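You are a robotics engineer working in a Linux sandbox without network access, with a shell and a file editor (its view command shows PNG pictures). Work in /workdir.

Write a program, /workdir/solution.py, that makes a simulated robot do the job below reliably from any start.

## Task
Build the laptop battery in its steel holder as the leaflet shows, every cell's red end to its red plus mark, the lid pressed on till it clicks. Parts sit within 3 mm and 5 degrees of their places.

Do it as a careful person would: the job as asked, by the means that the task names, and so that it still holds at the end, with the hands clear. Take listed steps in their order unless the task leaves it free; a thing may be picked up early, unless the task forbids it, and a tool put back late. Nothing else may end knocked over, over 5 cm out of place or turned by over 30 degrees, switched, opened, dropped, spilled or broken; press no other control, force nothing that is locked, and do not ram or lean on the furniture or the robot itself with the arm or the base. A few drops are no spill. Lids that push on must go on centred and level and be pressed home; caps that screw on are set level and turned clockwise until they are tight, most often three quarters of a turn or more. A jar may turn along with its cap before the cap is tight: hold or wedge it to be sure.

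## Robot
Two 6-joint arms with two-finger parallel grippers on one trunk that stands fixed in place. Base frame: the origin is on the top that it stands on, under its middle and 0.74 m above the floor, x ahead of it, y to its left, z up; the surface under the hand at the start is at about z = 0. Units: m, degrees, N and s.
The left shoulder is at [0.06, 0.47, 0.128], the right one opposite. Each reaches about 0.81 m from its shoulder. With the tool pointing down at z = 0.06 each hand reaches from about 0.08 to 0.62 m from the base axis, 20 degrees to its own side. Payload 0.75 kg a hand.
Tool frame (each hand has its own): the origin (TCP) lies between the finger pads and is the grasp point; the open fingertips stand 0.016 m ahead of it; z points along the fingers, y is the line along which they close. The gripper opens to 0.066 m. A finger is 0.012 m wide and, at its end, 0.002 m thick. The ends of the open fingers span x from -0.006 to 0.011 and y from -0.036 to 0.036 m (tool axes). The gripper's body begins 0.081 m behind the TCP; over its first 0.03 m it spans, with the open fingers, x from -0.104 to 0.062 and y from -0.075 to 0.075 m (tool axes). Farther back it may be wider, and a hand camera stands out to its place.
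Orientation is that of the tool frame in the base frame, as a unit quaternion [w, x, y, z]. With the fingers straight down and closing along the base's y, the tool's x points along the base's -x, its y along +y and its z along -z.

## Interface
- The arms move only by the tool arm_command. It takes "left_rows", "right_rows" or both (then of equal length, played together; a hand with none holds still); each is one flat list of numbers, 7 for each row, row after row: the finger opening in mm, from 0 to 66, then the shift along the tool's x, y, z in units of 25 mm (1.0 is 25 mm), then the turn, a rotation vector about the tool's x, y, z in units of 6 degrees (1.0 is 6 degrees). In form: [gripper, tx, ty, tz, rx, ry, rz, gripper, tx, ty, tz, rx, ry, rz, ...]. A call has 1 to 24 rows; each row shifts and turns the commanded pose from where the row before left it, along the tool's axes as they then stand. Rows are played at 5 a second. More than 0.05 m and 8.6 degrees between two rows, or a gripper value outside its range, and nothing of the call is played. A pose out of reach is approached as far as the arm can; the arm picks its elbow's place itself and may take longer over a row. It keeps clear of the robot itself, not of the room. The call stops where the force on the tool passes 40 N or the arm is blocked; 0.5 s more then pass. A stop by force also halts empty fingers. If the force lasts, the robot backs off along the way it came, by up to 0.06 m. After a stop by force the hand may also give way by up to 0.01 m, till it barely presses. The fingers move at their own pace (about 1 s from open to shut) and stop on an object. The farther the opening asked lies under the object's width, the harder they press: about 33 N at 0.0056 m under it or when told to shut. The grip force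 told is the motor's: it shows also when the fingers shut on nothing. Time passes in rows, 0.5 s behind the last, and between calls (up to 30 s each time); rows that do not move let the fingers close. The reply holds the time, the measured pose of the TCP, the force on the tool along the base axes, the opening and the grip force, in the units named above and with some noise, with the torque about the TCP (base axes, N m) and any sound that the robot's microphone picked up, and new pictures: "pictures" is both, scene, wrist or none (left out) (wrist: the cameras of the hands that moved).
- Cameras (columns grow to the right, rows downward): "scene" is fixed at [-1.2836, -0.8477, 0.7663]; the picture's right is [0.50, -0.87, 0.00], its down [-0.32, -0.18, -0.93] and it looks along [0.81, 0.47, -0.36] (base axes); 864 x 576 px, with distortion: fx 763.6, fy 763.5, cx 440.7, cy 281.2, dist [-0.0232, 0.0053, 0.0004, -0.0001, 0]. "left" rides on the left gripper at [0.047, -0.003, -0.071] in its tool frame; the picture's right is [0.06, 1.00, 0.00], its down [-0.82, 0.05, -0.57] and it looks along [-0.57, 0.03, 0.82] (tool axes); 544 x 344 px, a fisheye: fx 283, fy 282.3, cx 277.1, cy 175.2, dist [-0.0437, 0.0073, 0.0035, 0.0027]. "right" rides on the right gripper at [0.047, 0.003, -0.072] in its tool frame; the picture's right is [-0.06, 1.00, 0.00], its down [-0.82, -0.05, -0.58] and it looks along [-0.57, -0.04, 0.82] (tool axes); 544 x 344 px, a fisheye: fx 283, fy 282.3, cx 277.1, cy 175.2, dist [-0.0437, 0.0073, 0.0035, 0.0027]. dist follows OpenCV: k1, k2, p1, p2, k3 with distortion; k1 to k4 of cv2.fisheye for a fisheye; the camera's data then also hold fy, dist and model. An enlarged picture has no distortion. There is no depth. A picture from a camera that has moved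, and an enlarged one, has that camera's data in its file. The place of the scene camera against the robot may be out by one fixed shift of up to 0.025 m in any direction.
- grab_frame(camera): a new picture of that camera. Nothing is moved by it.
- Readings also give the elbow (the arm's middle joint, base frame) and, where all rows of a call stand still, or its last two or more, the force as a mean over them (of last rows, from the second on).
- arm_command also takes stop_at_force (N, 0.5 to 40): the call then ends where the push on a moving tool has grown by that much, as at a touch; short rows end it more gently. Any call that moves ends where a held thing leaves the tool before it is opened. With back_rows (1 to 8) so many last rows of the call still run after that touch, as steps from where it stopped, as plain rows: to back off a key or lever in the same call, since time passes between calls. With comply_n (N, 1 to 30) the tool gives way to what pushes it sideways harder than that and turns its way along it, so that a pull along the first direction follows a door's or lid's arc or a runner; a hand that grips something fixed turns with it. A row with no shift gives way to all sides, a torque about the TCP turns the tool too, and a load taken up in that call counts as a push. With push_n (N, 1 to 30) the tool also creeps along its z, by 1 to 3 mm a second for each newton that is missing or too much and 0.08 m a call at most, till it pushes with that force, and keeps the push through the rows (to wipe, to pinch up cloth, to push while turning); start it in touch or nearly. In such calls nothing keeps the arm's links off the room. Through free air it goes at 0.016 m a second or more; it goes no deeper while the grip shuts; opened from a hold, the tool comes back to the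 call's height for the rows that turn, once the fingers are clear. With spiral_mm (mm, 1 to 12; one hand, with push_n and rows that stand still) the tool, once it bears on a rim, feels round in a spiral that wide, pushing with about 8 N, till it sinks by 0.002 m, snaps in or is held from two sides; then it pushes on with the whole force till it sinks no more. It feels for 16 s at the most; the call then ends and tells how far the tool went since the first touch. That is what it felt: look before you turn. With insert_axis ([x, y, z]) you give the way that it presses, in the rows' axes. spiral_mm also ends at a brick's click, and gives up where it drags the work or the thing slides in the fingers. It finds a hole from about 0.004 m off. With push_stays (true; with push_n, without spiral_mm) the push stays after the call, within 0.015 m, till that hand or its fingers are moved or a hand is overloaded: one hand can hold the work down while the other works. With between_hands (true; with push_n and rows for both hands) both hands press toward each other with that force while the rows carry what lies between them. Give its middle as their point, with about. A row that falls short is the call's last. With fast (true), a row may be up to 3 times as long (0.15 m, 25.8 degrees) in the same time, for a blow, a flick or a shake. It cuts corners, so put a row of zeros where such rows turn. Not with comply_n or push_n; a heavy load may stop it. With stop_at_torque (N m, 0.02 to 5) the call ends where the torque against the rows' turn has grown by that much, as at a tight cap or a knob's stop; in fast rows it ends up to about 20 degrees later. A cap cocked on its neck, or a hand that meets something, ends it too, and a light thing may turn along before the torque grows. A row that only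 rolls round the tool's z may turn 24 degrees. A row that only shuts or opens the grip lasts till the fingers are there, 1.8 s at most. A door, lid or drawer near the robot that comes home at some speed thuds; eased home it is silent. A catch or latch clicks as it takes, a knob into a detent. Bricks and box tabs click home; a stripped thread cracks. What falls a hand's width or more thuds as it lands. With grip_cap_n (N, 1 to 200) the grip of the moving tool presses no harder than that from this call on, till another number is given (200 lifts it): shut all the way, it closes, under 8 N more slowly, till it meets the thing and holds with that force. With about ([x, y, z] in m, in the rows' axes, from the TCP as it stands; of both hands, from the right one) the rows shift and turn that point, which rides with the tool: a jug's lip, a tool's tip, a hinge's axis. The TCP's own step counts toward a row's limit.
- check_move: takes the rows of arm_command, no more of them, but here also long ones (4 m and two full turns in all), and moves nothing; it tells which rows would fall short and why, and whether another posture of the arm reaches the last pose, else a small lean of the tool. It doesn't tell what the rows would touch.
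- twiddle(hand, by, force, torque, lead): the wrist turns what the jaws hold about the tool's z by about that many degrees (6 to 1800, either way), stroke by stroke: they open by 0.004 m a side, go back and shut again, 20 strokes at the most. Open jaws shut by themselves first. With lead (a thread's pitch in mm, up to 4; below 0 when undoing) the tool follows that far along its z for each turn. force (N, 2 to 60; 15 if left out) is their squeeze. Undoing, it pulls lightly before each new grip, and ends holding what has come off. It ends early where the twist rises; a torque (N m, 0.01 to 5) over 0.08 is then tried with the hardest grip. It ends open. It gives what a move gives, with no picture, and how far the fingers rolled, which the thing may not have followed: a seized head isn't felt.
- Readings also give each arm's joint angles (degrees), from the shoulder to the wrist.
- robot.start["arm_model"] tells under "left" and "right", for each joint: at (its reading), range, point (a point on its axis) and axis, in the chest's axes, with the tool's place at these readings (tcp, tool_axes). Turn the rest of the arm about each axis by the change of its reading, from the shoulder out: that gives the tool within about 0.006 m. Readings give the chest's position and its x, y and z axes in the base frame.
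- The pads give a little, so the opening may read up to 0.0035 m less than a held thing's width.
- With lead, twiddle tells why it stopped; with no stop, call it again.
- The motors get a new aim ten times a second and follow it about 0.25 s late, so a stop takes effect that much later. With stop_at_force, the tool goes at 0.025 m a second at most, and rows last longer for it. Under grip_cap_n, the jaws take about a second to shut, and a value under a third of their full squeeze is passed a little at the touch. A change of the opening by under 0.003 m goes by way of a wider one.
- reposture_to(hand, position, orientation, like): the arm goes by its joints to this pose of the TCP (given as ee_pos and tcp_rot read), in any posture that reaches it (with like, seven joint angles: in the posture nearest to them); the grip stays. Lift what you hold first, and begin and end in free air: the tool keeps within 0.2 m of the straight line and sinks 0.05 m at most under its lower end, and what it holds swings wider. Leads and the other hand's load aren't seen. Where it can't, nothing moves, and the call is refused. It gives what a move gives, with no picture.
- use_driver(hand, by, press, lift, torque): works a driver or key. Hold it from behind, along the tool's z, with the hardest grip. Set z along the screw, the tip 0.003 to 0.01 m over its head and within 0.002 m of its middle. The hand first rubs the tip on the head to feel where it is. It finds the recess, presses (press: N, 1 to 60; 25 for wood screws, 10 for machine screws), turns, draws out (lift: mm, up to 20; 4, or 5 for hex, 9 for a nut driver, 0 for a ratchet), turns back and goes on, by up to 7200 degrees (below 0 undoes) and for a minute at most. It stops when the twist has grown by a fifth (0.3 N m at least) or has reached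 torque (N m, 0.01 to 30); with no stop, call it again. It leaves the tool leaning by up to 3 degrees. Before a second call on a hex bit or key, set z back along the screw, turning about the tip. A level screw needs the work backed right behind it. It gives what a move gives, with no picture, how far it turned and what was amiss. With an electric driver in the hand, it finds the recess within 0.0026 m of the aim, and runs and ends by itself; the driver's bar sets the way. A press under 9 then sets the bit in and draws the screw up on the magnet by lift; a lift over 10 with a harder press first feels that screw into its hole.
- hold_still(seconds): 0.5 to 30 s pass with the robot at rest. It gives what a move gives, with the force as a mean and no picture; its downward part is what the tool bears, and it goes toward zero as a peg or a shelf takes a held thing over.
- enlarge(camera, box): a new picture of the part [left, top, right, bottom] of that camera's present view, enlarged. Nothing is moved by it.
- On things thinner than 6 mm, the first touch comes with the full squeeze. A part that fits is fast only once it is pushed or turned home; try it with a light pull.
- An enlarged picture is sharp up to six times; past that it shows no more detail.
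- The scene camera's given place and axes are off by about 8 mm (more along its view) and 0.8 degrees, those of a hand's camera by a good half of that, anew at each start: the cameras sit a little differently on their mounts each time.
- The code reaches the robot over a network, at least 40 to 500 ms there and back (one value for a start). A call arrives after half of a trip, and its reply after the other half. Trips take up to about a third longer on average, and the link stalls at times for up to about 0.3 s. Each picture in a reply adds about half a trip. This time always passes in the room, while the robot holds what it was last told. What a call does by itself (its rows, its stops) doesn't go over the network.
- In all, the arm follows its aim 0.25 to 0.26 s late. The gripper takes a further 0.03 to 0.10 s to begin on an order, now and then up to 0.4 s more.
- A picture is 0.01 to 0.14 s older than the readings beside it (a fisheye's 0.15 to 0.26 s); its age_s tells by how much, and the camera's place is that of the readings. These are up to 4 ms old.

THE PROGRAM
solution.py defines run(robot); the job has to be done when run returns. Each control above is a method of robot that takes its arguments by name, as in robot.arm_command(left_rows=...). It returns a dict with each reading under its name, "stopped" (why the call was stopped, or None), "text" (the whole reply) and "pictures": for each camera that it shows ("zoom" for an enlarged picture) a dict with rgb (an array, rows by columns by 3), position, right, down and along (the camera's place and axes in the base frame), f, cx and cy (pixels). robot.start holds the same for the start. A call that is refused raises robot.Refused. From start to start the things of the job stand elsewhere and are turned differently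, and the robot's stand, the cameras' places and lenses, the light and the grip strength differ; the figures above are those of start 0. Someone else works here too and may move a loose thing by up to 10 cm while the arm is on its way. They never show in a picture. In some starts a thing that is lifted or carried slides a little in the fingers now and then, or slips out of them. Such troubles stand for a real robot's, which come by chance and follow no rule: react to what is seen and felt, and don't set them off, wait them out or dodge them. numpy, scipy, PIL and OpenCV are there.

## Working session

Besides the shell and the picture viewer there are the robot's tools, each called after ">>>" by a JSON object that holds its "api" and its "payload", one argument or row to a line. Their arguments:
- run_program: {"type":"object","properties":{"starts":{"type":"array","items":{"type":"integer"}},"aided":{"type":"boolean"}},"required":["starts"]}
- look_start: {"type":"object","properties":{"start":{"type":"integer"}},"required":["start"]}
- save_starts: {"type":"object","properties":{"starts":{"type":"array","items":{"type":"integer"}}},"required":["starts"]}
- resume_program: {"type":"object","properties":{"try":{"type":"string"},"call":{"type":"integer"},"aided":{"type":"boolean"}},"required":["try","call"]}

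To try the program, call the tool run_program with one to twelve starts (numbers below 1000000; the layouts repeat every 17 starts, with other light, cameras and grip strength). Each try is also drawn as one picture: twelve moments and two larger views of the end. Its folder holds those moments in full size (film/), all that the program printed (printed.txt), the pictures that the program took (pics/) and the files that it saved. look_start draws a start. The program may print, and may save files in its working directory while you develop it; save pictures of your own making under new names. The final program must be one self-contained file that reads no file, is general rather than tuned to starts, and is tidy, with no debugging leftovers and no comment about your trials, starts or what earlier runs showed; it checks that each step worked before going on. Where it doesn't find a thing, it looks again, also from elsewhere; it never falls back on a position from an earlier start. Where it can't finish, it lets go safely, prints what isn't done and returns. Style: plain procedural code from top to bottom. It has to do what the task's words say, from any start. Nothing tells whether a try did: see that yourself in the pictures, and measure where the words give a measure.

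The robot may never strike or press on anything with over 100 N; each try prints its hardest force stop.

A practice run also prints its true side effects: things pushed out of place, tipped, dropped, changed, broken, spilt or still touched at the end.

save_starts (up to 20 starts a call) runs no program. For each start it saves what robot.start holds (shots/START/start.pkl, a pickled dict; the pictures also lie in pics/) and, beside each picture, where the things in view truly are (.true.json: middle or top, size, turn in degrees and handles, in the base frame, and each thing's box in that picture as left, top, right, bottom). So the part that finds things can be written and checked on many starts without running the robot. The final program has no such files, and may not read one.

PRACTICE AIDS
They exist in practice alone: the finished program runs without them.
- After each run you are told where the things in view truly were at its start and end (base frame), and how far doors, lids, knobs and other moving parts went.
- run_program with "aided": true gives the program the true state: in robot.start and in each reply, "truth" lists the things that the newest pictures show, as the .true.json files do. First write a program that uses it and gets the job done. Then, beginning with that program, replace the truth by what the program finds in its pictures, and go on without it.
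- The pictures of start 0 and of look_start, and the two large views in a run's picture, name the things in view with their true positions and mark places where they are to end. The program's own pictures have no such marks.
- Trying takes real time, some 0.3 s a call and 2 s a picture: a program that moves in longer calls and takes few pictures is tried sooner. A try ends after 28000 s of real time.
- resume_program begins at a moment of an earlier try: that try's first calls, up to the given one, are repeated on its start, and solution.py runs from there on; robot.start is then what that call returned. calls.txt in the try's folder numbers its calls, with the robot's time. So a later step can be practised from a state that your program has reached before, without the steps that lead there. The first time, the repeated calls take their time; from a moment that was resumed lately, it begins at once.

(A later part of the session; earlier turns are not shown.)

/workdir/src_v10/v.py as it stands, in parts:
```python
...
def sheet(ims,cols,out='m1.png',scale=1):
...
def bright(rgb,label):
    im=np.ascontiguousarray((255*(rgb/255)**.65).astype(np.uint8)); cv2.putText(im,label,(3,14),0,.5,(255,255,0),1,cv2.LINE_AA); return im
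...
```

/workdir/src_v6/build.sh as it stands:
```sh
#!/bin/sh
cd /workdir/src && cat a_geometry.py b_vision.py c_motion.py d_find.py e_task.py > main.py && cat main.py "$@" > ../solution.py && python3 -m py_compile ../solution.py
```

```bash
cd /workdir/runs; for d in 051_*; do echo "$d: $(cut -c1-90 $d/printed.txt | tr '\n' '|')"; done; ls 051_start108
```

```text
051_start108: The battery is built and its lid has clicked.|
051_start109: The battery is built and its lid has clicked.|
051_start110: Trouble: cell 1 was not gripped|The battery is built and its lid has clicked.|
051_start111: The battery is built and its lid has clicked.|
051_start112: The battery is built and its lid has clicked.|
051_start113: Trouble: cell 1 was not gripped|The battery is built and its lid has clicked.|
051_start114: The battery is built and its lid has clicked.|
051_start115: The battery is built and its lid has clicked.|
051_start116: Trouble: the holder is not where it was seen|The battery is built and its lid has clicked.|
051_start117: The battery is built and its lid has clicked.|
051_start118: The battery is built and its lid has clicked.|
051_start119: Trouble: cell 1 was not gripped|The battery is built and its lid has clicked.|
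calls.txt
film
film.png
pics
printed.txt
solution.py
```

```bash
cd /workdir/src; cat > fin.py <<'E'
# last picture of the open battery in each clean try
import sys,glob,os,cv2,numpy as np
from v import sheet,bright
ims=[]
for d in sorted(glob.glob('/workdir/runs/%03d_*'%int(sys.argv[1]))):
    F=sorted(glob.glob(d+'/pics/*.png'),key=lambda f:int(os.path.basename(f).split('_')[0]))
    z=[i for i,f in enumerate(F) if 'zoom' in f][-1]
    f=[f for f in F[z+1:] if 'zoom' not in f][0]
    ims.append(bright(cv2.imread(f)[:,170:400,::-1],d.split('start')[1]))
sheet(ims,6,scale=1.15)
E
python3 -W ignore fin.py 51
```

```text
(no output)
```

View /workdir/pics/m1.png

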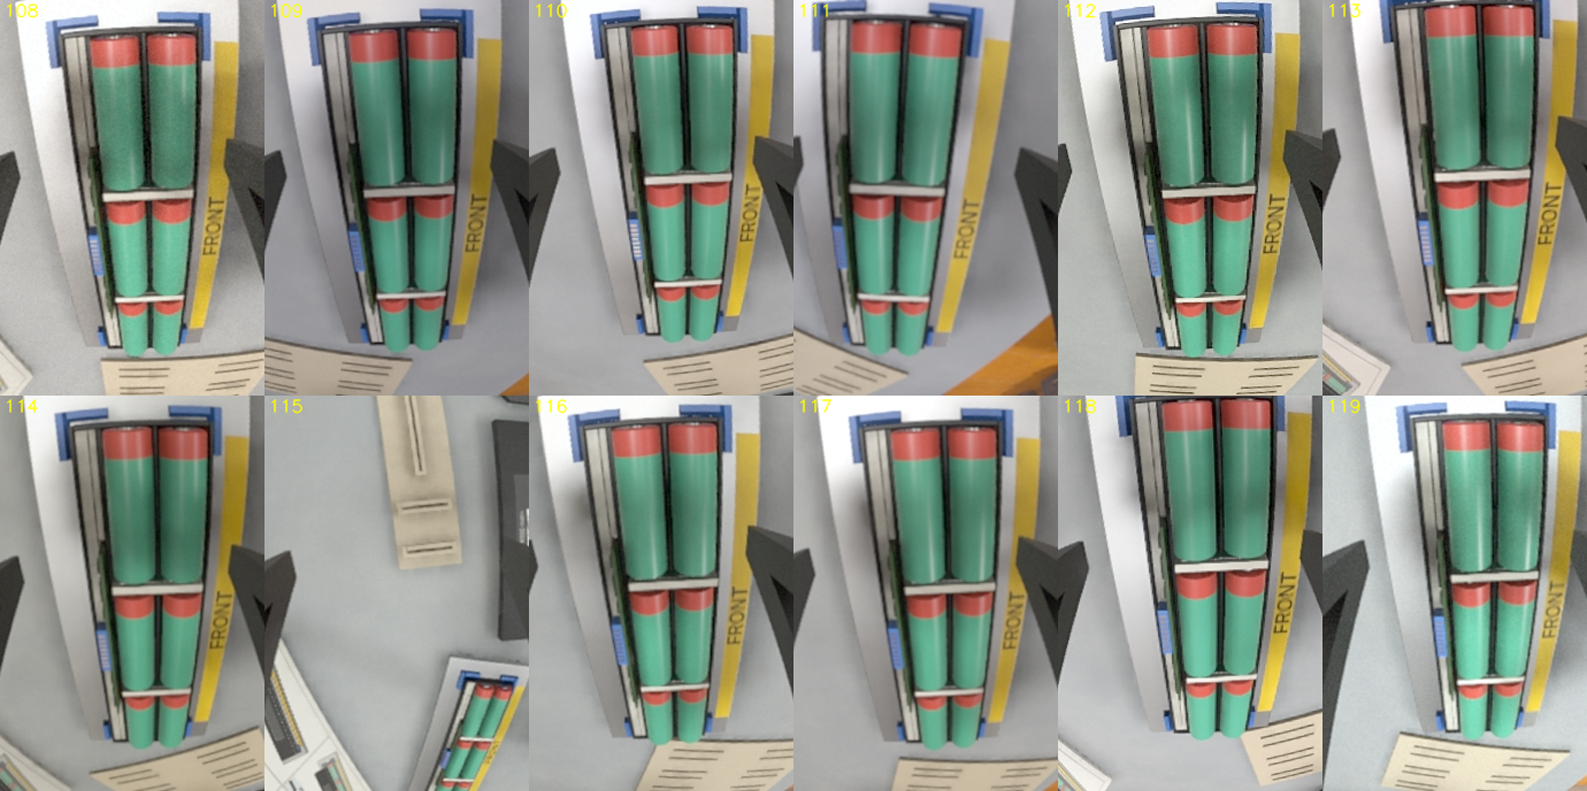

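View /workdir/runs/051_start111/film.png

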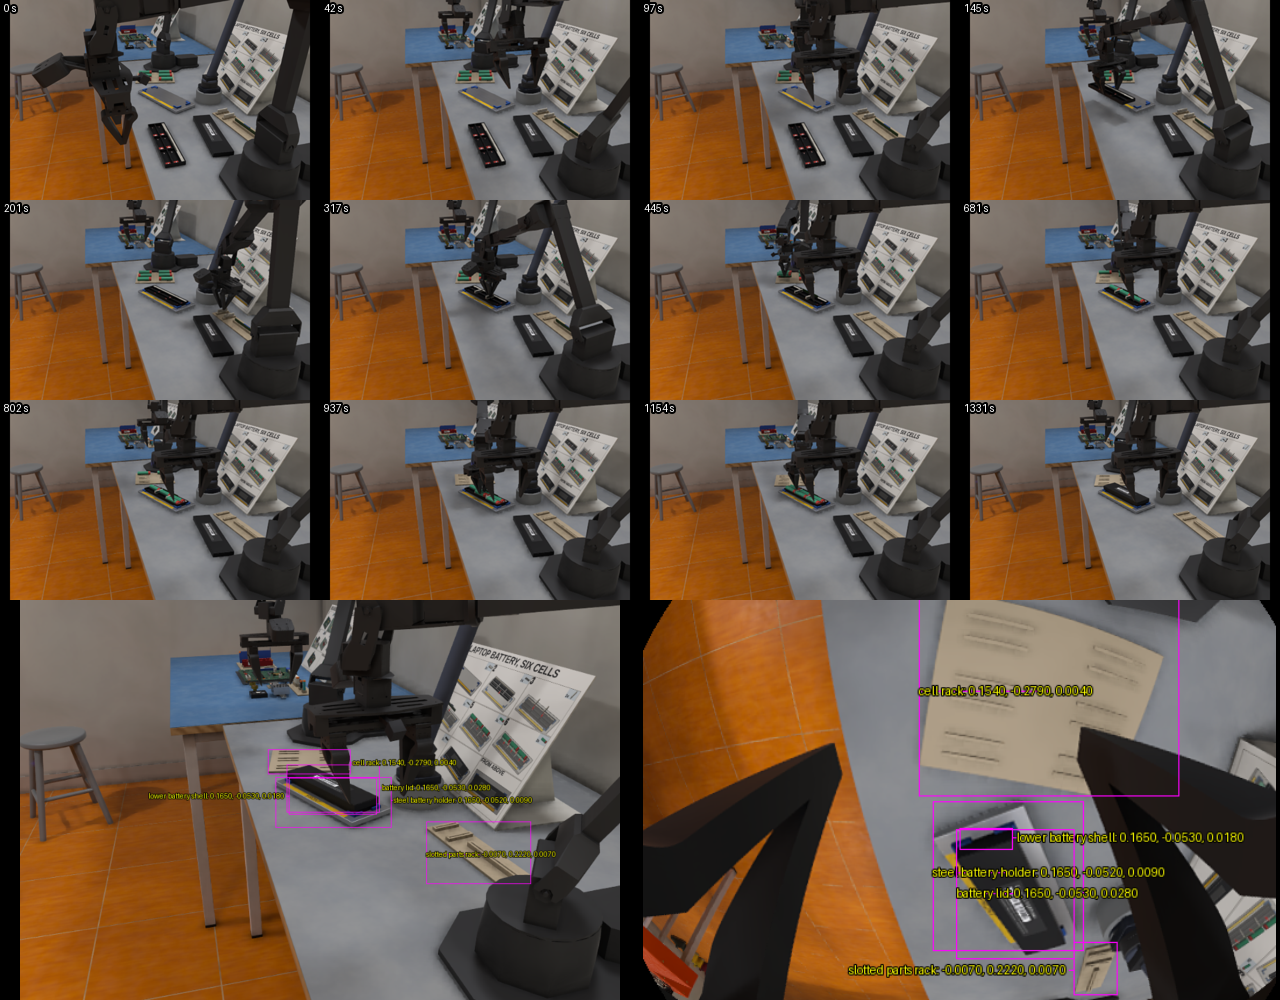

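```bash
cd /workdir; cmp solution.py src/clean_A.py && echo same; wc -l solution.py; grep -n "open(\|truth\|imwrite\|pickle" solution.py | head
```

```text
same
1586 solution.py
```

>>> {"api": "run_program", "payload": {
  "starts": [120,121,122,123,124,125,126,127,128,129,130,131]
}}

```text
start 120: the program ran to its end; ended at 1729 s after 1276 calls; force stops 0; side effects: none; picture: runs/052_start120/film.png
truly, at the start (base frame, m): steel battery holder middle [0.178, -0.045, 0.009], turned 78.0 degrees; lower battery shell middle [0.251, 0.23, 0.006], turned 87.0 degrees; contact plate middle [0.004, 0.109, 0.014], turned 98.0 degrees; contact plate middle [-0.002, 0.149, 0.014], turned 98.0 degrees; protection board middle [-0.017, 0.235, 0.013], turned 98.0 degrees; lithium cell middle [0.199, -0.37, 0.014], turned 164.0 degrees; lithium cell middle [0.212, -0.322, 0.014], turned -16.0 degrees; lithium cell middle [0.226, -0.274, 0.014], turned 164.0 degrees; lithium cell middle [0.103, -0.343, 0.014], turned 164.0 degrees; lithium cell middle [0.116, -0.295, 0.014], turned 164.0 degrees; lithium cell middle [0.129, -0.247, 0.014], turned -16.0 degrees; battery lid middle [0.165, 0.234, 0.007], turned 90.0 degrees; cell rack middle [0.164, -0.309, 0.004], turned 74.0 degrees
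truly, at the end (base frame, m): steel battery holder middle [0.178, -0.045, 0.009], turned 78.0 degrees; lower battery shell middle [0.178, -0.045, 0.018], turned 78.0 degrees; contact plate middle [0.189, -0.011, 0.022], turned 78.0 degrees; protection board middle [0.157, -0.041, 0.022], turned 78.0 degrees; lithium cell middle [0.193, -0.049, 0.023], turned 78.0 degrees; lithium cell middle [0.186, 0.026, 0.023], turned 78.0 degrees; lithium cell middle [0.208, 0.022, 0.023], turned 78.0 degrees; lithium cell middle [0.172, -0.044, 0.023], turned 78.0 degrees; battery lid middle [0.178, -0.045, 0.028], turned 78.0 degrees; cell rack middle [0.169, -0.291, 0.004], turned 68.0 degrees; slotted parts rack middle [-0.007, 0.205, 0.007], turned 99.0 degrees
Trouble: stopped in row 1 (left hand): the held thing left the tool; the commanded pose is now the measured one
Trouble: stopped in row 14 (left hand): the held thing left the tool; the commanded pose is now the measured one
Trouble: stopped in row 1 (left hand): the held thing left the tool; the commanded pose is now the measured one
The battery is built and its lid has clicked.

start 121: the program ran to its end; ended at 1257 s after 937 calls; force stops 0; side effects: none; picture: runs/052_start121/film.png
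truly, at the start (base frame, m): steel battery holder middle [0.138, 0.007, 0.009], turned -99.0 degrees; lower battery shell middle [-0.004, -0.28, 0.006], turned -93.0 degrees; contact plate middle [0.185, -0.191, 0.014], turned -88.0 degrees; contact plate middle [0.187, -0.231, 0.014], turned -88.0 degrees; protection board middle [0.193, -0.319, 0.013], turned -88.0 degrees; lithium cell middle [0.091, 0.339, 0.014], turned -6.0 degrees; lithium cell middle [0.085, 0.289, 0.014], turned 174.0 degrees; lithium cell middle [0.08, 0.239, 0.014], turned -6.0 degrees; lithium cell middle [0.19, 0.328, 0.014], turned -6.0 degrees; lithium cell middle [0.185, 0.278, 0.014], turned -6.0 degrees; lithium cell middle [0.179, 0.228, 0.014], turned 174.0 degrees; battery lid middle [0.084, -0.275, 0.007], turned -89.0 degrees; cell rack middle [0.135, 0.284, 0.004], turned -96.0 degrees; slotted parts rack middle [0.189, -0.279, 0.007], turned -88.0 degrees; leaflet middle [0.355, -0.067, 0.133], turned -87.0 degrees
truly, at the end (base frame, m): steel battery holder middle [0.138, 0.007, 0.009], turned -99.0 degrees; lower battery shell middle [0.138, 0.007, 0.018], turned -99.0 degrees; contact plate middle [0.139, 0.044, 0.022], turned -99.0 degrees; contact plate middle [0.127, -0.027, 0.022], turned -99.0 degrees; protection board middle [0.159, 0.004, 0.022], turned -99.0 degrees; lithium cell middle [0.133, 0.081, 0.023], turned -99.0 degrees; lithium cell middle [0.122, 0.01, 0.023], turned -99.0 degrees; lithium cell middle [0.143, 0.007, 0.023], turned -99.0 degrees; lithium cell middle [0.11, -0.06, 0.023], turned -99.0 degrees; lithium cell middle [0.155, 0.078, 0.023], turned -99.0 degrees; lithium cell middle [0.132, -0.064, 0.023], turned -99.0 degrees;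 battery lid middle [0.138, 0.007, 0.028], turned -99.0 degrees; slotted parts rack middle [0.188, -0.285, 0.007], turned -88.0 degrees; cell rack middle [0.135, 0.265, 0.004], turned -91.0 degrees; leaflet middle [0.355, -0.067, 0.133], turned -87.0 degrees
Trouble: stopped in row 7 (right hand): the held thing left the tool; the commanded pose is now the measured one
Trouble: stopped in row 10 (left hand): the held thing left the tool; the commanded pose is now the measured one
Trouble: stopped in row 9 (left hand): the held thing left the tool; the commanded pose is now the measured one
The battery is built and its lid has clicked.

start 122: the program ran to its end; ended at 1424 s after 897 calls; force stops 0; side effects: none; picture: runs/052_start122/film.png
truly, at the start (base frame, m): steel battery holder middle [0.142, 0.008, 0.009], turned -76.0 degrees; lower battery shell middle [-0.023, -0.226, 0.006], turned -91.0 degrees; contact plate middle [0.217, -0.163, 0.014], turned -91.0 degrees; contact plate middle [0.217, -0.203, 0.014], turned -91.0 degrees; protection board middle [0.218, -0.291, 0.013], turned -91.0 degrees; lithium cell middle [0.085, 0.324, 0.014], turned -7.0 degrees; lithium cell middle [0.079, 0.274, 0.014], turned 173.0 degrees; lithium cell middle [0.074, 0.224, 0.014], turned -7.0 degrees; lithium cell middle [0.185, 0.312, 0.014], turned -7.0 degrees; lithium cell middle [0.179, 0.262, 0.014], turned -7.0 degrees; lithium cell middle [0.173, 0.213, 0.014], turned 173.0 degrees; battery lid middle [0.106, -0.284, 0.007], turned -96.0 degrees; cell rack middle [0.129, 0.268, 0.004], turned -97.0 degrees; slotted parts rack middle [0.216, -0.251, 0.007], turned -91.0 degrees; leaflet middle [0.387, -0.05, 0.133], turned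 -85.0 degrees
truly, at the end (base frame, m): steel battery holder middle [0.142, 0.008, 0.009], turned -76.0 degrees; lower battery shell middle [0.142, 0.007, 0.018], turned -76.0 degrees; contact plate middle [0.128, 0.041, 0.022], turned -76.0 degrees; contact plate middle [0.146, -0.028, 0.022], turned -76.0 degrees; protection board middle [0.163, 0.013, 0.022], turned -76.0 degrees; lithium cell middle [0.109, 0.073, 0.023], turned -76.0 degrees; lithium cell middle [0.126, 0.004, 0.023], turned -76.0 degrees; lithium cell middle [0.147, 0.009, 0.023], turned -76.0 degrees; lithium cell middle [0.143, -0.066, 0.023], turned -76.0 degrees; lithium cell middle [0.131, 0.078, 0.023], turned -76.0 degrees; lithium cell middle [0.165, -0.061, 0.023], turned -76.0 degrees; battery lid middle [0.142, 0.007, 0.028], turned -76.0 degrees; slotted parts rack middle [0.212, -0.257, 0.007], turned -91.0 degrees; cell rack middle [0.128, 0.255, 0.004], turned -93.0 degrees; leaflet middle [0.387, -0.05, 0.133], turned -85.0 degrees
Trouble: shell is not where it was seen
Trouble: shell is not where it was seen
The battery is built and its lid has clicked.

start 123: the program ran to its end; ended at 1176 s after 884 calls; force stops 0; side effects: none; picture: runs/052_start123/film.png
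truly, at the start (base frame, m): steel battery holder middle [0.145, 0.018, 0.009], turned -74.0 degrees; lower battery shell middle [-0.003, -0.273, 0.006], turned -84.0 degrees; contact plate middle [0.208, -0.221, 0.014], turned -74.0 degrees; contact plate middle [0.219, -0.259, 0.014], turned -74.0 degrees; protection board middle [0.246, -0.343, 0.013], turned -74.0 degrees; lithium cell middle [0.104, 0.336, 0.014], turned -21.0 degrees; lithium cell middle [0.086, 0.289, 0.014], turned 159.0 degrees; lithium cell middle [0.068, 0.243, 0.014], turned -21.0 degrees; lithium cell middle [0.198, 0.3, 0.014], turned -21.0 degrees; lithium cell middle [0.18, 0.253, 0.014], turned -21.0 degrees; lithium cell middle [0.161, 0.206, 0.014], turned 159.0 degrees; battery lid middle [0.099, -0.29, 0.007], turned -90.0 degrees; leaflet middle [0.438, -0.034, 0.133], turned -99.0 degrees; slotted parts rack middle [0.232, -0.305, 0.007], turned -74.0 degrees; cell rack middle [0.133, 0.271, 0.004], turned -111.0 degrees
truly, at the end (base frame, m): steel battery holder middle [0.116, 0.053, 0.009], turned -66.0 degrees; lower battery shell middle [0.116, 0.052, 0.018], turned -66.0 degrees; contact plate middle [0.096, 0.083, 0.022], turned -66.0 degrees; contact plate middle [0.125, 0.017, 0.022], turned -66.0 degrees; protection board middle [0.136, 0.061, 0.022], turned -66.0 degrees; lithium cell middle [0.073, 0.112, 0.023], turned -66.0 degrees; lithium cell middle [0.102, 0.046, 0.023], turned -66.0 degrees; lithium cell middle [0.092, 0.121, 0.023], turned -66.0 degrees; lithium cell middle [0.13, -0.02, 0.023], turned -66.0 degrees; lithium cell middle [0.121, 0.055, 0.023], turned -66.0 degrees; lithium cell middle [0.15, -0.011, 0.023], turned -66.0 degrees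; battery lid middle [0.116, 0.052, 0.028], turned -66.0 degrees; slotted parts rack middle [0.229, -0.31, 0.007], turned -74.0 degrees; cell rack middle [0.134, 0.274, 0.004], turned -112.0 degrees; leaflet middle [0.438, -0.034, 0.133], turned -99.0 degrees
Trouble: the holder is not where it was seen
The battery is built and its lid has clicked.

start 124: the program ran to its end; ended at 1152 s after 673 calls; force stops 0; side effects: none; picture: runs/052_start124/film.png
truly, at the start (base frame, m): steel battery holder middle [0.129, 0.031, 0.009], turned -89.0 degrees; lower battery shell middle [0.002, -0.3, 0.006], turned -89.0 degrees; contact plate middle [0.225, -0.195, 0.014], turned -99.0 degrees; contact plate middle [0.218, -0.235, 0.014], turned -99.0 degrees; protection board middle [0.207, -0.322, 0.013], turned -99.0 degrees; lithium cell middle [0.002, 0.343, 0.014], turned 1.0 degrees; lithium cell middle [0.003, 0.293, 0.014], turned -179.0 degrees; lithium cell middle [0.004, 0.243, 0.014], turned 1.0 degrees; lithium cell middle [0.102, 0.345, 0.014], turned 1.0 degrees; lithium cell middle [0.103, 0.295, 0.014], turned 1.0 degrees; lithium cell middle [0.104, 0.245, 0.014], turned -179.0 degrees; battery lid middle [0.112, -0.256, 0.007], turned -89.0 degrees; slotted parts rack middle [0.211, -0.282, 0.007], turned -99.0 degrees; cell rack middle [0.053, 0.294, 0.004], turned -89.0 degrees
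truly, at the end (base frame, m): steel battery holder middle [0.218, 0.04, 0.009], turned -88.0 degrees; lower battery shell middle [0.218, 0.039, 0.018], turned -88.0 degrees; contact plate middle [0.212, 0.075, 0.023], turned -88.0 degrees; contact plate middle [0.214, 0.003, 0.023], turned -88.0 degrees; protection board middle [0.239, 0.04, 0.023], turned -88.0 degrees; lithium cell middle [0.002, 0.343, 0.014], turned 1.0 degrees; lithium cell middle [0.003, 0.293, 0.014], turned -179.0 degrees; lithium cell middle [0.004, 0.243, 0.014], turned 1.0 degrees; lithium cell middle [0.102, 0.345, 0.014], turned 1.0 degrees; lithium cell middle [0.276, 0.07, 0.009], turned 92.0 degrees; lithium cell middle [0.104, 0.245, 0.014], turned -179.0 degrees; battery lid middle [0.112, -0.256, 0.007], turned -89.0 degrees; slotted parts rack middle [0.205, -0.291, 0.007], turned -99.0 degrees; cell rack middle [0.053, 0.294, 0.004], turned -89.0 degrees; leaflet middle [0.445, -0.003, 0.133], turned -97.0 degrees
Trouble: the holder is not where it was seen
Trouble: stopped in row 1 (right hand): the held thing left the tool; the commanded pose is now the measured one
Trouble: board has slipped out of the fingers
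Trouble: the hand cannot get there
Trouble: the fingers do not get round cell 1
Trouble: the fingers do not get round cell 1
Trouble: cell 1 is out of reach
Trouble: cell 1 is out of reach
Trouble: cell 1 is out of reach
Stopped, as cell 1 is out of reach. Not done: cell 1, cell 2, cell 3, cell 4, cell 5, cell 6, lid, pressing the lid on

start 125: the program ran to its end; ended at 1339 s after 894 calls; force stops 0; side effects: none; picture: runs/052_start125/film.png
truly, at the start (base frame, m): steel battery holder middle [0.122, 0.022, 0.009], turned -88.0 degrees; lower battery shell middle [-0.007, -0.288, 0.006], turned -77.0 degrees; contact plate middle [0.235, -0.228, 0.014], turned -103.0 degrees; contact plate middle [0.226, -0.266, 0.014], turned -103.0 degrees; protection board middle [0.208, -0.353, 0.013], turned -103.0 degrees; lithium cell middle [0.024, 0.341, 0.014], turned -6.0 degrees; lithium cell middle [0.019, 0.292, 0.014], turned 174.0 degrees; lithium cell middle [0.013, 0.242, 0.014], turned -6.0 degrees; lithium cell middle [0.124, 0.33, 0.014], turned -6.0 degrees; lithium cell middle [0.118, 0.281, 0.014], turned -6.0 degrees; lithium cell middle [0.113, 0.231, 0.014], turned 174.0 degrees; battery lid middle [0.11, -0.259, 0.007], turned -91.0 degrees; slotted parts rack middle [0.215, -0.313, 0.007], turned -103.0 degrees; leaflet middle [0.368, 0.05, 0.133], turned -79.0 degrees; cell rack middle [0.069, 0.286, 0.004], turned -96.0 degrees
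truly, at the end (base frame, m): steel battery holder middle [0.122, 0.022, 0.009], turned -88.0 degrees; lower battery shell middle [0.122, 0.022, 0.018], turned -87.0 degrees; contact plate middle [0.116, 0.058, 0.022], turned -87.0 degrees; contact plate middle [0.119, -0.014, 0.022], turned -87.0 degrees; protection board middle [0.144, 0.023, 0.022], turned -87.0 degrees; lithium cell middle [0.102, 0.093, 0.023], turned -87.0 degrees; lithium cell middle [0.11, -0.051, 0.023], turned -87.0 degrees; lithium cell middle [0.128, 0.023, 0.023], turned -87.0 degrees; lithium cell middle [0.105, 0.022, 0.023], turned -87.0 degrees; lithium cell middle [0.124, 0.094, 0.023], turned -87.0 degrees; lithium cell middle [0.132, -0.049, 0.023], turned -87.0 degrees; battery lid middle [0.122, 0.022, 0.028], turned -87.0 degrees; slotted parts rack middle [0.21, -0.319, 0.007], turned -103.0 degrees; cell rack middle [0.064, 0.267, 0.004], turned -91.0 degrees; leaflet middle [0.368, 0.05, 0.133], turned -79.0 degrees
Trouble: shell is not where it was seen
The battery is built and its lid has clicked.

start 126: the program ran to its end; ended at 1543 s after 918 calls; force stops 0; side effects: none; picture: runs/052_start126/film.png
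truly, at the start (base frame, m): steel battery holder middle [0.147, 0.021, 0.009], turned -71.0 degrees; lower battery shell middle [0.0, -0.171, 0.006], turned -92.0 degrees; contact plate middle [0.209, -0.161, 0.014], turned -85.0 degrees; contact plate middle [0.212, -0.201, 0.014], turned -85.0 degrees; protection board middle [0.222, -0.288, 0.013], turned -85.0 degrees; lithium cell middle [0.115, 0.313, 0.014], turned 5.0 degrees; lithium cell middle [0.119, 0.263, 0.014], turned -175.0 degrees; lithium cell middle [0.123, 0.214, 0.014], turned 5.0 degrees; lithium cell middle [0.215, 0.322, 0.014], turned 5.0 degrees; lithium cell middle [0.219, 0.272, 0.014], turned 5.0 degrees; lithium cell middle [0.223, 0.222, 0.014], turned -175.0 degrees; battery lid middle [0.125, -0.26, 0.007], turned -90.0 degrees; cell rack middle [0.169, 0.268, 0.004], turned -85.0 degrees; slotted parts rack middle [0.216, -0.249, 0.007], turned -85.0 degrees; leaflet middle [0.411, -0.115, 0.133], turned -78.0 degrees
truly, at the end (base frame, m): steel battery holder middle [0.147, 0.021, 0.009], turned -71.0 degrees; lower battery shell middle [0.147, 0.021, 0.018], turned -71.0 degrees; contact plate middle [0.13, 0.053, 0.022], turned -71.0 degrees; contact plate middle [0.154, -0.015, 0.022], turned -71.0 degrees; protection board middle [0.167, 0.027, 0.022], turned -71.0 degrees; lithium cell middle [0.108, 0.083, 0.023], turned -71.0 degrees; lithium cell middle [0.131, 0.016, 0.023], turned -71.0 degrees; lithium cell middle [0.152, 0.023, 0.023], turned -71.0 degrees; lithium cell middle [0.155, -0.052, 0.023], turned -71.0 degrees; lithium cell middle [0.128, 0.091, 0.023], turned -71.0 degrees; lithium cell middle [0.176, -0.045, 0.023], turned -71.0 degrees; battery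 lid middle [0.147, 0.021, 0.028], turned -71.0 degrees; slotted parts rack middle [0.213, -0.257, 0.007], turned -85.0 degrees; cell rack middle [0.169, 0.268, 0.004], turned -85.0 degrees; leaflet middle [0.411, -0.115, 0.133], turned -78.0 degrees
The battery is built and its lid has clicked.

start 127: the program ran to its end; ended at 1123 s after 839 calls; force stops 0; side effects: none; picture: runs/052_start127/film.png
truly, at the start (base frame, m): steel battery holder middle [0.152, 0.014, 0.009], turned -96.0 degrees; lower battery shell middle [-0.014, -0.284, 0.006], turned -90.0 degrees; contact plate middle [0.189, -0.2, 0.014], turned -68.0 degrees; contact plate middle [0.204, -0.237, 0.014], turned -68.0 degrees; protection board middle [0.239, -0.318, 0.013], turned -68.0 degrees; lithium cell middle [0.052, 0.335, 0.014], turned 5.0 degrees; lithium cell middle [0.056, 0.286, 0.014], turned -175.0 degrees; lithium cell middle [0.06, 0.236, 0.014], turned 5.0 degrees; lithium cell middle [0.151, 0.344, 0.014], turned 5.0 degrees; lithium cell middle [0.156, 0.294, 0.014], turned 5.0 degrees; lithium cell middle [0.16, 0.244, 0.014], turned -175.0 degrees; battery lid middle [0.087, -0.284, 0.007], turned -91.0 degrees; slotted parts rack middle [0.222, -0.282, 0.007], turned -68.0 degrees; cell rack middle [0.106, 0.29, 0.004], turned -85.0 degrees; leaflet middle [0.407, -0.081, 0.133], turned -91.0 degrees
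truly, at the end (base frame, m): steel battery holder middle [0.152, 0.014, 0.009], turned -96.0 degrees; lower battery shell middle [0.151, 0.013, 0.018], turned -95.0 degrees; contact plate middle [0.15, 0.05, 0.022], turned -95.0 degrees; contact plate middle [0.144, -0.022, 0.022], turned -95.0 degrees; protection board middle [0.173, 0.012, 0.022], turned -95.0 degrees; lithium cell middle [0.142, 0.087, 0.023], turned -95.0 degrees; lithium cell middle [0.129, -0.057, 0.023], turned -95.0 degrees; lithium cell middle [0.157, 0.013, 0.023], turned -95.0 degrees; lithium cell middle [0.135, 0.015, 0.023], turned -95.0 degrees; lithium cell middle [0.164, 0.084, 0.023], turned -95.0 degrees; lithium cell middle [0.151, -0.059, 0.023], turned -95.0 degrees; battery lid middle [0.151, 0.013, 0.028], turned -95.0 degrees; slotted parts rack middle [0.219, -0.287, 0.007], turned -68.0 degrees; cell rack middle [0.105, 0.269, 0.004], turned -80.0 degrees; leaflet middle [0.407, -0.081, 0.133], turned -91.0 degrees
The battery is built and its lid has clicked.

start 128: the program ran to its end; ended at 1452 s after 979 calls; force stops 0; side effects: none; picture: runs/052_start128/film.png
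truly, at the start (base frame, m): steel battery holder middle [0.165, -0.052, 0.009], turned 113.0 degrees; lower battery shell middle [0.25, 0.254, 0.006], turned 90.0 degrees; contact plate middle [0.004, 0.128, 0.014], turned 98.0 degrees; contact plate middle [-0.001, 0.168, 0.014], turned 98.0 degrees; protection board middle [-0.015, 0.255, 0.013], turned 98.0 degrees; lithium cell middle [0.179, -0.374, 0.014], turned 166.0 degrees; lithium cell middle [0.191, -0.325, 0.014], turned -14.0 degrees; lithium cell middle [0.203, -0.277, 0.014], turned 166.0 degrees; lithium cell middle [0.082, -0.35, 0.014], turned 166.0 degrees; lithium cell middle [0.094, -0.301, 0.014], turned 166.0 degrees; lithium cell middle [0.106, -0.253, 0.014], turned -14.0 degrees; battery lid middle [0.1, 0.246, 0.007], turned 83.0 degrees; cell rack middle [0.142, -0.313, 0.004], turned 76.0 degrees
truly, at the end (base frame, m): steel battery holder middle [0.165, -0.052, 0.009], turned 113.0 degrees; lower battery shell middle [0.165, -0.053, 0.018], turned 113.0 degrees; contact plate middle [0.156, -0.018, 0.022], turned 113.0 degrees; protection board middle [0.145, -0.062, 0.022], turned 113.0 degrees; lithium cell middle [0.179, -0.047, 0.023], turned 113.0 degrees; lithium cell middle [0.132, 0.01, 0.023], turned 113.0 degrees; lithium cell middle [0.152, 0.019, 0.023], turned 113.0 degrees; lithium cell middle [0.16, -0.056, 0.023], turned 113.0 degrees; battery lid middle [0.165, -0.053, 0.028], turned 113.0 degrees; cell rack middle [0.154, -0.279, 0.004], turned 76.0 degrees; slotted parts rack middle [-0.007, 0.222, 0.007], turned 98.0 degrees
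The battery is built and its lid has clicked.

start 129: the program ran to its end; ended at 1178 s after 912 calls; force stops 0; side effects: none; picture: runs/052_start129/film.png
truly, at the start (base frame, m): steel battery holder middle [0.157, 0.023, 0.009], turned -81.0 degrees; lower battery shell middle [-0.008, -0.247, 0.006], turned -101.0 degrees; contact plate middle [0.296, -0.18, 0.014], turned -89.0 degrees; contact plate middle [0.296, -0.22, 0.014], turned -89.0 degrees; protection board middle [0.3, -0.308, 0.013], turned -89.0 degrees; lithium cell middle [0.056, 0.313, 0.014], turned -2.0 degrees; lithium cell middle [0.054, 0.263, 0.014], turned 178.0 degrees; lithium cell middle [0.052, 0.213, 0.014], turned -2.0 degrees; lithium cell middle [0.156, 0.31, 0.014], turned -2.0 degrees; lithium cell middle [0.154, 0.26, 0.014], turned -2.0 degrees; lithium cell middle [0.152, 0.21, 0.014], turned 178.0 degrees; battery lid middle [0.162, -0.28, 0.007], turned -108.0 degrees; leaflet middle [0.398, 0.121, 0.133], turned -100.0 degrees; slotted parts rack middle [0.297, -0.268, 0.007], turned -89.0 degrees; cell rack middle [0.104, 0.262, 0.004], turned -92.0 degrees
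truly, at the end (base frame, m): steel battery holder middle [0.157, 0.023, 0.009], turned -81.0 degrees; lower battery shell middle [0.157, 0.023, 0.018], turned -81.0 degrees; contact plate middle [0.146, 0.057, 0.022], turned -81.0 degrees; contact plate middle [0.158, -0.013, 0.022], turned -81.0 degrees; protection board middle [0.179, 0.026, 0.022], turned -81.0 degrees; lithium cell middle [0.13, 0.092, 0.023], turned -81.0 degrees; lithium cell middle [0.153, -0.051, 0.023], turned -81.0 degrees; lithium cell middle [0.163, 0.024, 0.023], turned -81.0 degrees; lithium cell middle [0.141, 0.02, 0.023], turned -81.0 degrees; lithium cell middle [0.152, 0.095, 0.023], turned -81.0 degrees; lithium cell middle [0.173, -0.047, 0.023], turned -81.0 degrees; battery lid middle [0.157, 0.023, 0.028], turned -81.0 degrees; slotted parts rack middle [0.294, -0.273, 0.007], turned -89.0 degrees; cell rack middle [0.104, 0.262, 0.004], turned -92.0 degrees; leaflet middle [0.398, 0.121, 0.133], turned -100.0 degrees
The battery is built and its lid has clicked.

start 130: the program ran to its end; ended at 1495 s after 966 calls; force stops 0; side effects: none; picture: runs/052_start130/film.png
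truly, at the start (base frame, m): steel battery holder middle [0.143, 0.021, 0.009], turned -101.0 degrees; lower battery shell middle [-0.023, -0.292, 0.006], turned -93.0 degrees; contact plate middle [0.2, -0.211, 0.014], turned -88.0 degrees; contact plate middle [0.201, -0.251, 0.014], turned -88.0 degrees; protection board middle [0.208, -0.339, 0.013], turned -88.0 degrees; lithium cell middle [0.037, 0.333, 0.014], turned 3.0 degrees; lithium cell middle [0.04, 0.283, 0.014], turned -177.0 degrees; lithium cell middle [0.042, 0.234, 0.014], turned 3.0 degrees; lithium cell middle [0.137, 0.339, 0.014], turned 3.0 degrees; lithium cell middle [0.14, 0.289, 0.014], turned 3.0 degrees; lithium cell middle [0.142, 0.239, 0.014], turned -177.0 degrees; battery lid middle [0.064, -0.242, 0.007], turned -91.0 degrees; leaflet middle [0.42, 0.025, 0.133], turned -69.0 degrees; cell rack middle [0.09, 0.286, 0.004], turned -87.0 degrees; slotted parts rack middle [0.203, -0.299, 0.007], turned -88.0 degrees
truly, at the end (base frame, m): steel battery holder middle [0.143, 0.021, 0.009], turned -101.0 degrees; lower battery shell middle [0.143, 0.02, 0.018], turned -101.0 degrees; contact plate middle [0.145, 0.057, 0.022], turned -101.0 degrees; contact plate middle [0.132, -0.014, 0.022], turned -101.0 degrees; protection board middle [0.165, 0.017, 0.022], turned -101.0 degrees; lithium cell middle [0.141, 0.093, 0.023], turned -101.0 degrees; lithium cell middle [0.114, -0.047, 0.023], turned -101.0 degrees; lithium cell middle [0.149, 0.019, 0.023], turned -101.0 degrees; lithium cell middle [0.127, 0.024, 0.023], turned -101.0 degrees; lithium cell middle [0.163, 0.09, 0.023], turned -101.0 degrees; lithium cell middle [0.135, -0.052, 0.023], turned -101.0 degrees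; battery lid middle [0.143, 0.02, 0.028], turned -101.0 degrees; slotted parts rack middle [0.2, -0.302, 0.007], turned -87.0 degrees; cell rack middle [0.09, 0.265, 0.004], turned -84.0 degrees; leaflet middle [0.42, 0.025, 0.133], turned -69.0 degrees
The battery is built and its lid has clicked.

start 131: the program ran to its end; ended at 1189 s after 840 calls; force stops 0; side effects: none; picture: runs/052_start131/film.png
truly, at the start (base frame, m): steel battery holder middle [0.142, 0.012, 0.009], turned -103.0 degrees; lower battery shell middle [0.009, -0.286, 0.006], turned -86.0 degrees; contact plate middle [0.213, -0.211, 0.014], turned -75.0 degrees; contact plate middle [0.223, -0.25, 0.014], turned -75.0 degrees; protection board middle [0.247, -0.334, 0.013], turned -75.0 degrees; lithium cell middle [0.084, 0.298, 0.014], turned 14.0 degrees; lithium cell middle [0.096, 0.249, 0.014], turned -166.0 degrees; lithium cell middle [0.107, 0.201, 0.014], turned 14.0 degrees; lithium cell middle [0.181, 0.321, 0.014], turned 14.0 degrees; lithium cell middle [0.193, 0.273, 0.014], turned 14.0 degrees; lithium cell middle [0.204, 0.224, 0.014], turned -166.0 degrees; battery lid middle [0.09, -0.288, 0.007], turned -91.0 degrees; leaflet middle [0.411, 0.056, 0.133], turned -83.0 degrees; cell rack middle [0.144, 0.261, 0.004], turned -76.0 degrees; slotted parts rack middle [0.235, -0.296, 0.007], turned -75.0 degrees
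truly, at the end (base frame, m): steel battery holder middle [0.142, 0.012, 0.009], turned -103.0 degrees; lower battery shell middle [0.142, 0.011, 0.018], turned -103.0 degrees; contact plate middle [0.145, 0.048, 0.022], turned -102.0 degrees; contact plate middle [0.129, -0.023, 0.022], turned -103.0 degrees; protection board middle [0.163, 0.007, 0.022], turned -103.0 degrees; lithium cell middle [0.142, 0.085, 0.023], turned -103.0 degrees; lithium cell middle [0.111, -0.055, 0.023], turned -103.0 degrees; lithium cell middle [0.133, -0.06, 0.023], turned -103.0 degrees; lithium cell middle [0.127, 0.015, 0.023], turned -103.0 degrees; lithium cell middle [0.164, 0.081, 0.023], turned -103.0 degrees; lithium cell middle [0.148, 0.01, 0.023], turned -102.0 degrees; battery lid middle [0.142, 0.011, 0.028], turned -102.0 degrees; slotted parts rack middle [0.231, -0.3, 0.007], turned -75.0 degrees; cell rack middle [0.144, 0.261, 0.004], turned -76.0 degrees; leaflet middle [0.411, 0.056, 0.133], turned -83.0 degrees
Trouble: stopped in row 9 (left hand): the held thing left the tool; the commanded pose is now the measured one
The battery is built and its lid has clicked.
```

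```bash
cd /workdir; ls runs/052_start124 runs/052_start124/pics | head -30; ls runs/052_start124/pics | wc -l; cat runs/052_start124/printed.txt; wc -l src/*.py; cat src/build.sh 2>/dev/null || cat build.sh; tail -5 runs/052_start124/calls.txt | cut -c1-300
```

```text
runs/052_start124:
calls.txt
film
film.png
pics
printed.txt
solution.py

runs/052_start124/pics:
000_left.json
000_left.png
000_right.json
000_right.png
000_scene.json
000_scene.png
007_left.json
007_left.png
009_left.json
009_left.png
010_zoom.json
010_zoom.png
012_left.json
012_left.png
014_left.json
014_left.png
017_left.json
017_left.png
022_left.json
022_left.png
025_left.json
286
Trouble: the holder is not where it was seen
Trouble: stopped in row 1 (right hand): the held thing left the tool; the commanded pose is now the measured one
Trouble: board has slipped out of the fingers
Trouble: the hand cannot get there
Trouble: the fingers do not get round cell 1
Trouble: the fingers do not get round cell 1
Trouble: cell 1 is out of reach
Trouble: cell 1 is out of reach
Trouble: cell 1 is out of reach
Stopped, as cell 1 is out of reach. Not done: cell 1, cell 2, cell 3, cell 4, cell 5, cell 6, lid, pressing the lid on
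    19 src/_state.py
   183 src/a_geometry.py
    24 src/al.py
    13 src/al2.py
    10 src/au.py
     5 src/au2.py
    12 src/au3.py
   216 src/b_vision.py
    81 src/ba.py
    31 src/ba2.py
    13 src/bp.py
    16 src/bt.py
    16 src/bt2.py
   226 src/c_motion.py
    25 src/cc.py
     6 src/cc2.py
  1586 src/clean_A.py
     8 src/cm.py
    15 src/cs.py
   208 src/d_find.py
     7 src/dg.py
    36 src/dims.py
     9 src/dr.py
     9 src/e1.py
    28 src/e10.py
    24 src/e11.py
    39 src/e12.py
    23 src/e13.py
     2 src/e14.py
    32 src/e15.py
    39 src/e16.py
     9 src/e17.py
    21 src/e18.py
    32 src/e19.py
     9 src/e2.py
     7 src/e20.py
     9 src/e3.py
    29 src/e4.py
    25 src/e5.py
    26 src/e6.py
    25 src/e7.py
    23 src/e8.py
     9 src/e9.py
   333 src/e_task.py
     5 src/ed.py
    21 src/ex.py
   163 src/f_fallen.py
    12 src/ff.py
     7 src/fh.py
    10 src/fin.py
    17 src/fm.py
    17 src/fm2.py
    19 src/fs.py
   267 src/g_job.py
     9 src/gl.py
     9 src/hl.py
    14 src/hp.py
    19 src/hs.py
     8 src/ht.py
    14 src/jt.py
    15 src/lay.py
    15 src/ld.py
    11 src/lf.py
     9 src/lr.py
    15 src/lt.py
     8 src/lt2.py
    15 src/lt3.py
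     9 src/lt4.py
  1596 src/main.py
    34 src/mk.py
    14 src/ms.py
    21 src/mv.py
    16 src/nd.py
     6 src/nv.py
     8 src/pl.py
     8 src/pt.py
    24 src/pv.py
    26 src/pv2.py
    44 src/q.py
     8 src/raw.py
     6 src/rc.py
    10 src/rp.py
    21 src/sd.py
     1 src/seed.py
    17 src/sl.py
    17 src/sm.py
    15 src/st.py
    24 src/t1.py
     8 src/t10.py
    15 src/t11.py
    18 src/t12.py
    18 src/t13.py
    10 src/t2.py
     9 src/t3.py
    13 src/t4.py
    14 src/t5.py
    17 src/t6.py
    17 src/t7.py
    18 src/t8.py
    33 src/t9.py
    30 src/t9b.py
     9 src/tl.py
     8 src/tr.py
    11 src/tt.py
    10 src/un.py
    61 src/v.py
    77 src/z_dev.py
  6538 total
#!/bin/sh
cd /workdir/src && cat a_geometry.py b_vision.py c_motion.py d_find.py e_task.py f_fallen.py g_job.py > main.py
if [ $# -eq 0 ]; then grep -v "  # dev$" main.py > ../solution.py; else cat main.py "$@" > ../solution.py; fi
python3 -m py_compile ../solution.py
669 1146.1 s check_move
670 1146.3 s check_move
671 1146.5 s check_move
672 1146.6 s check_move
673 1151.7 s arm_command
```

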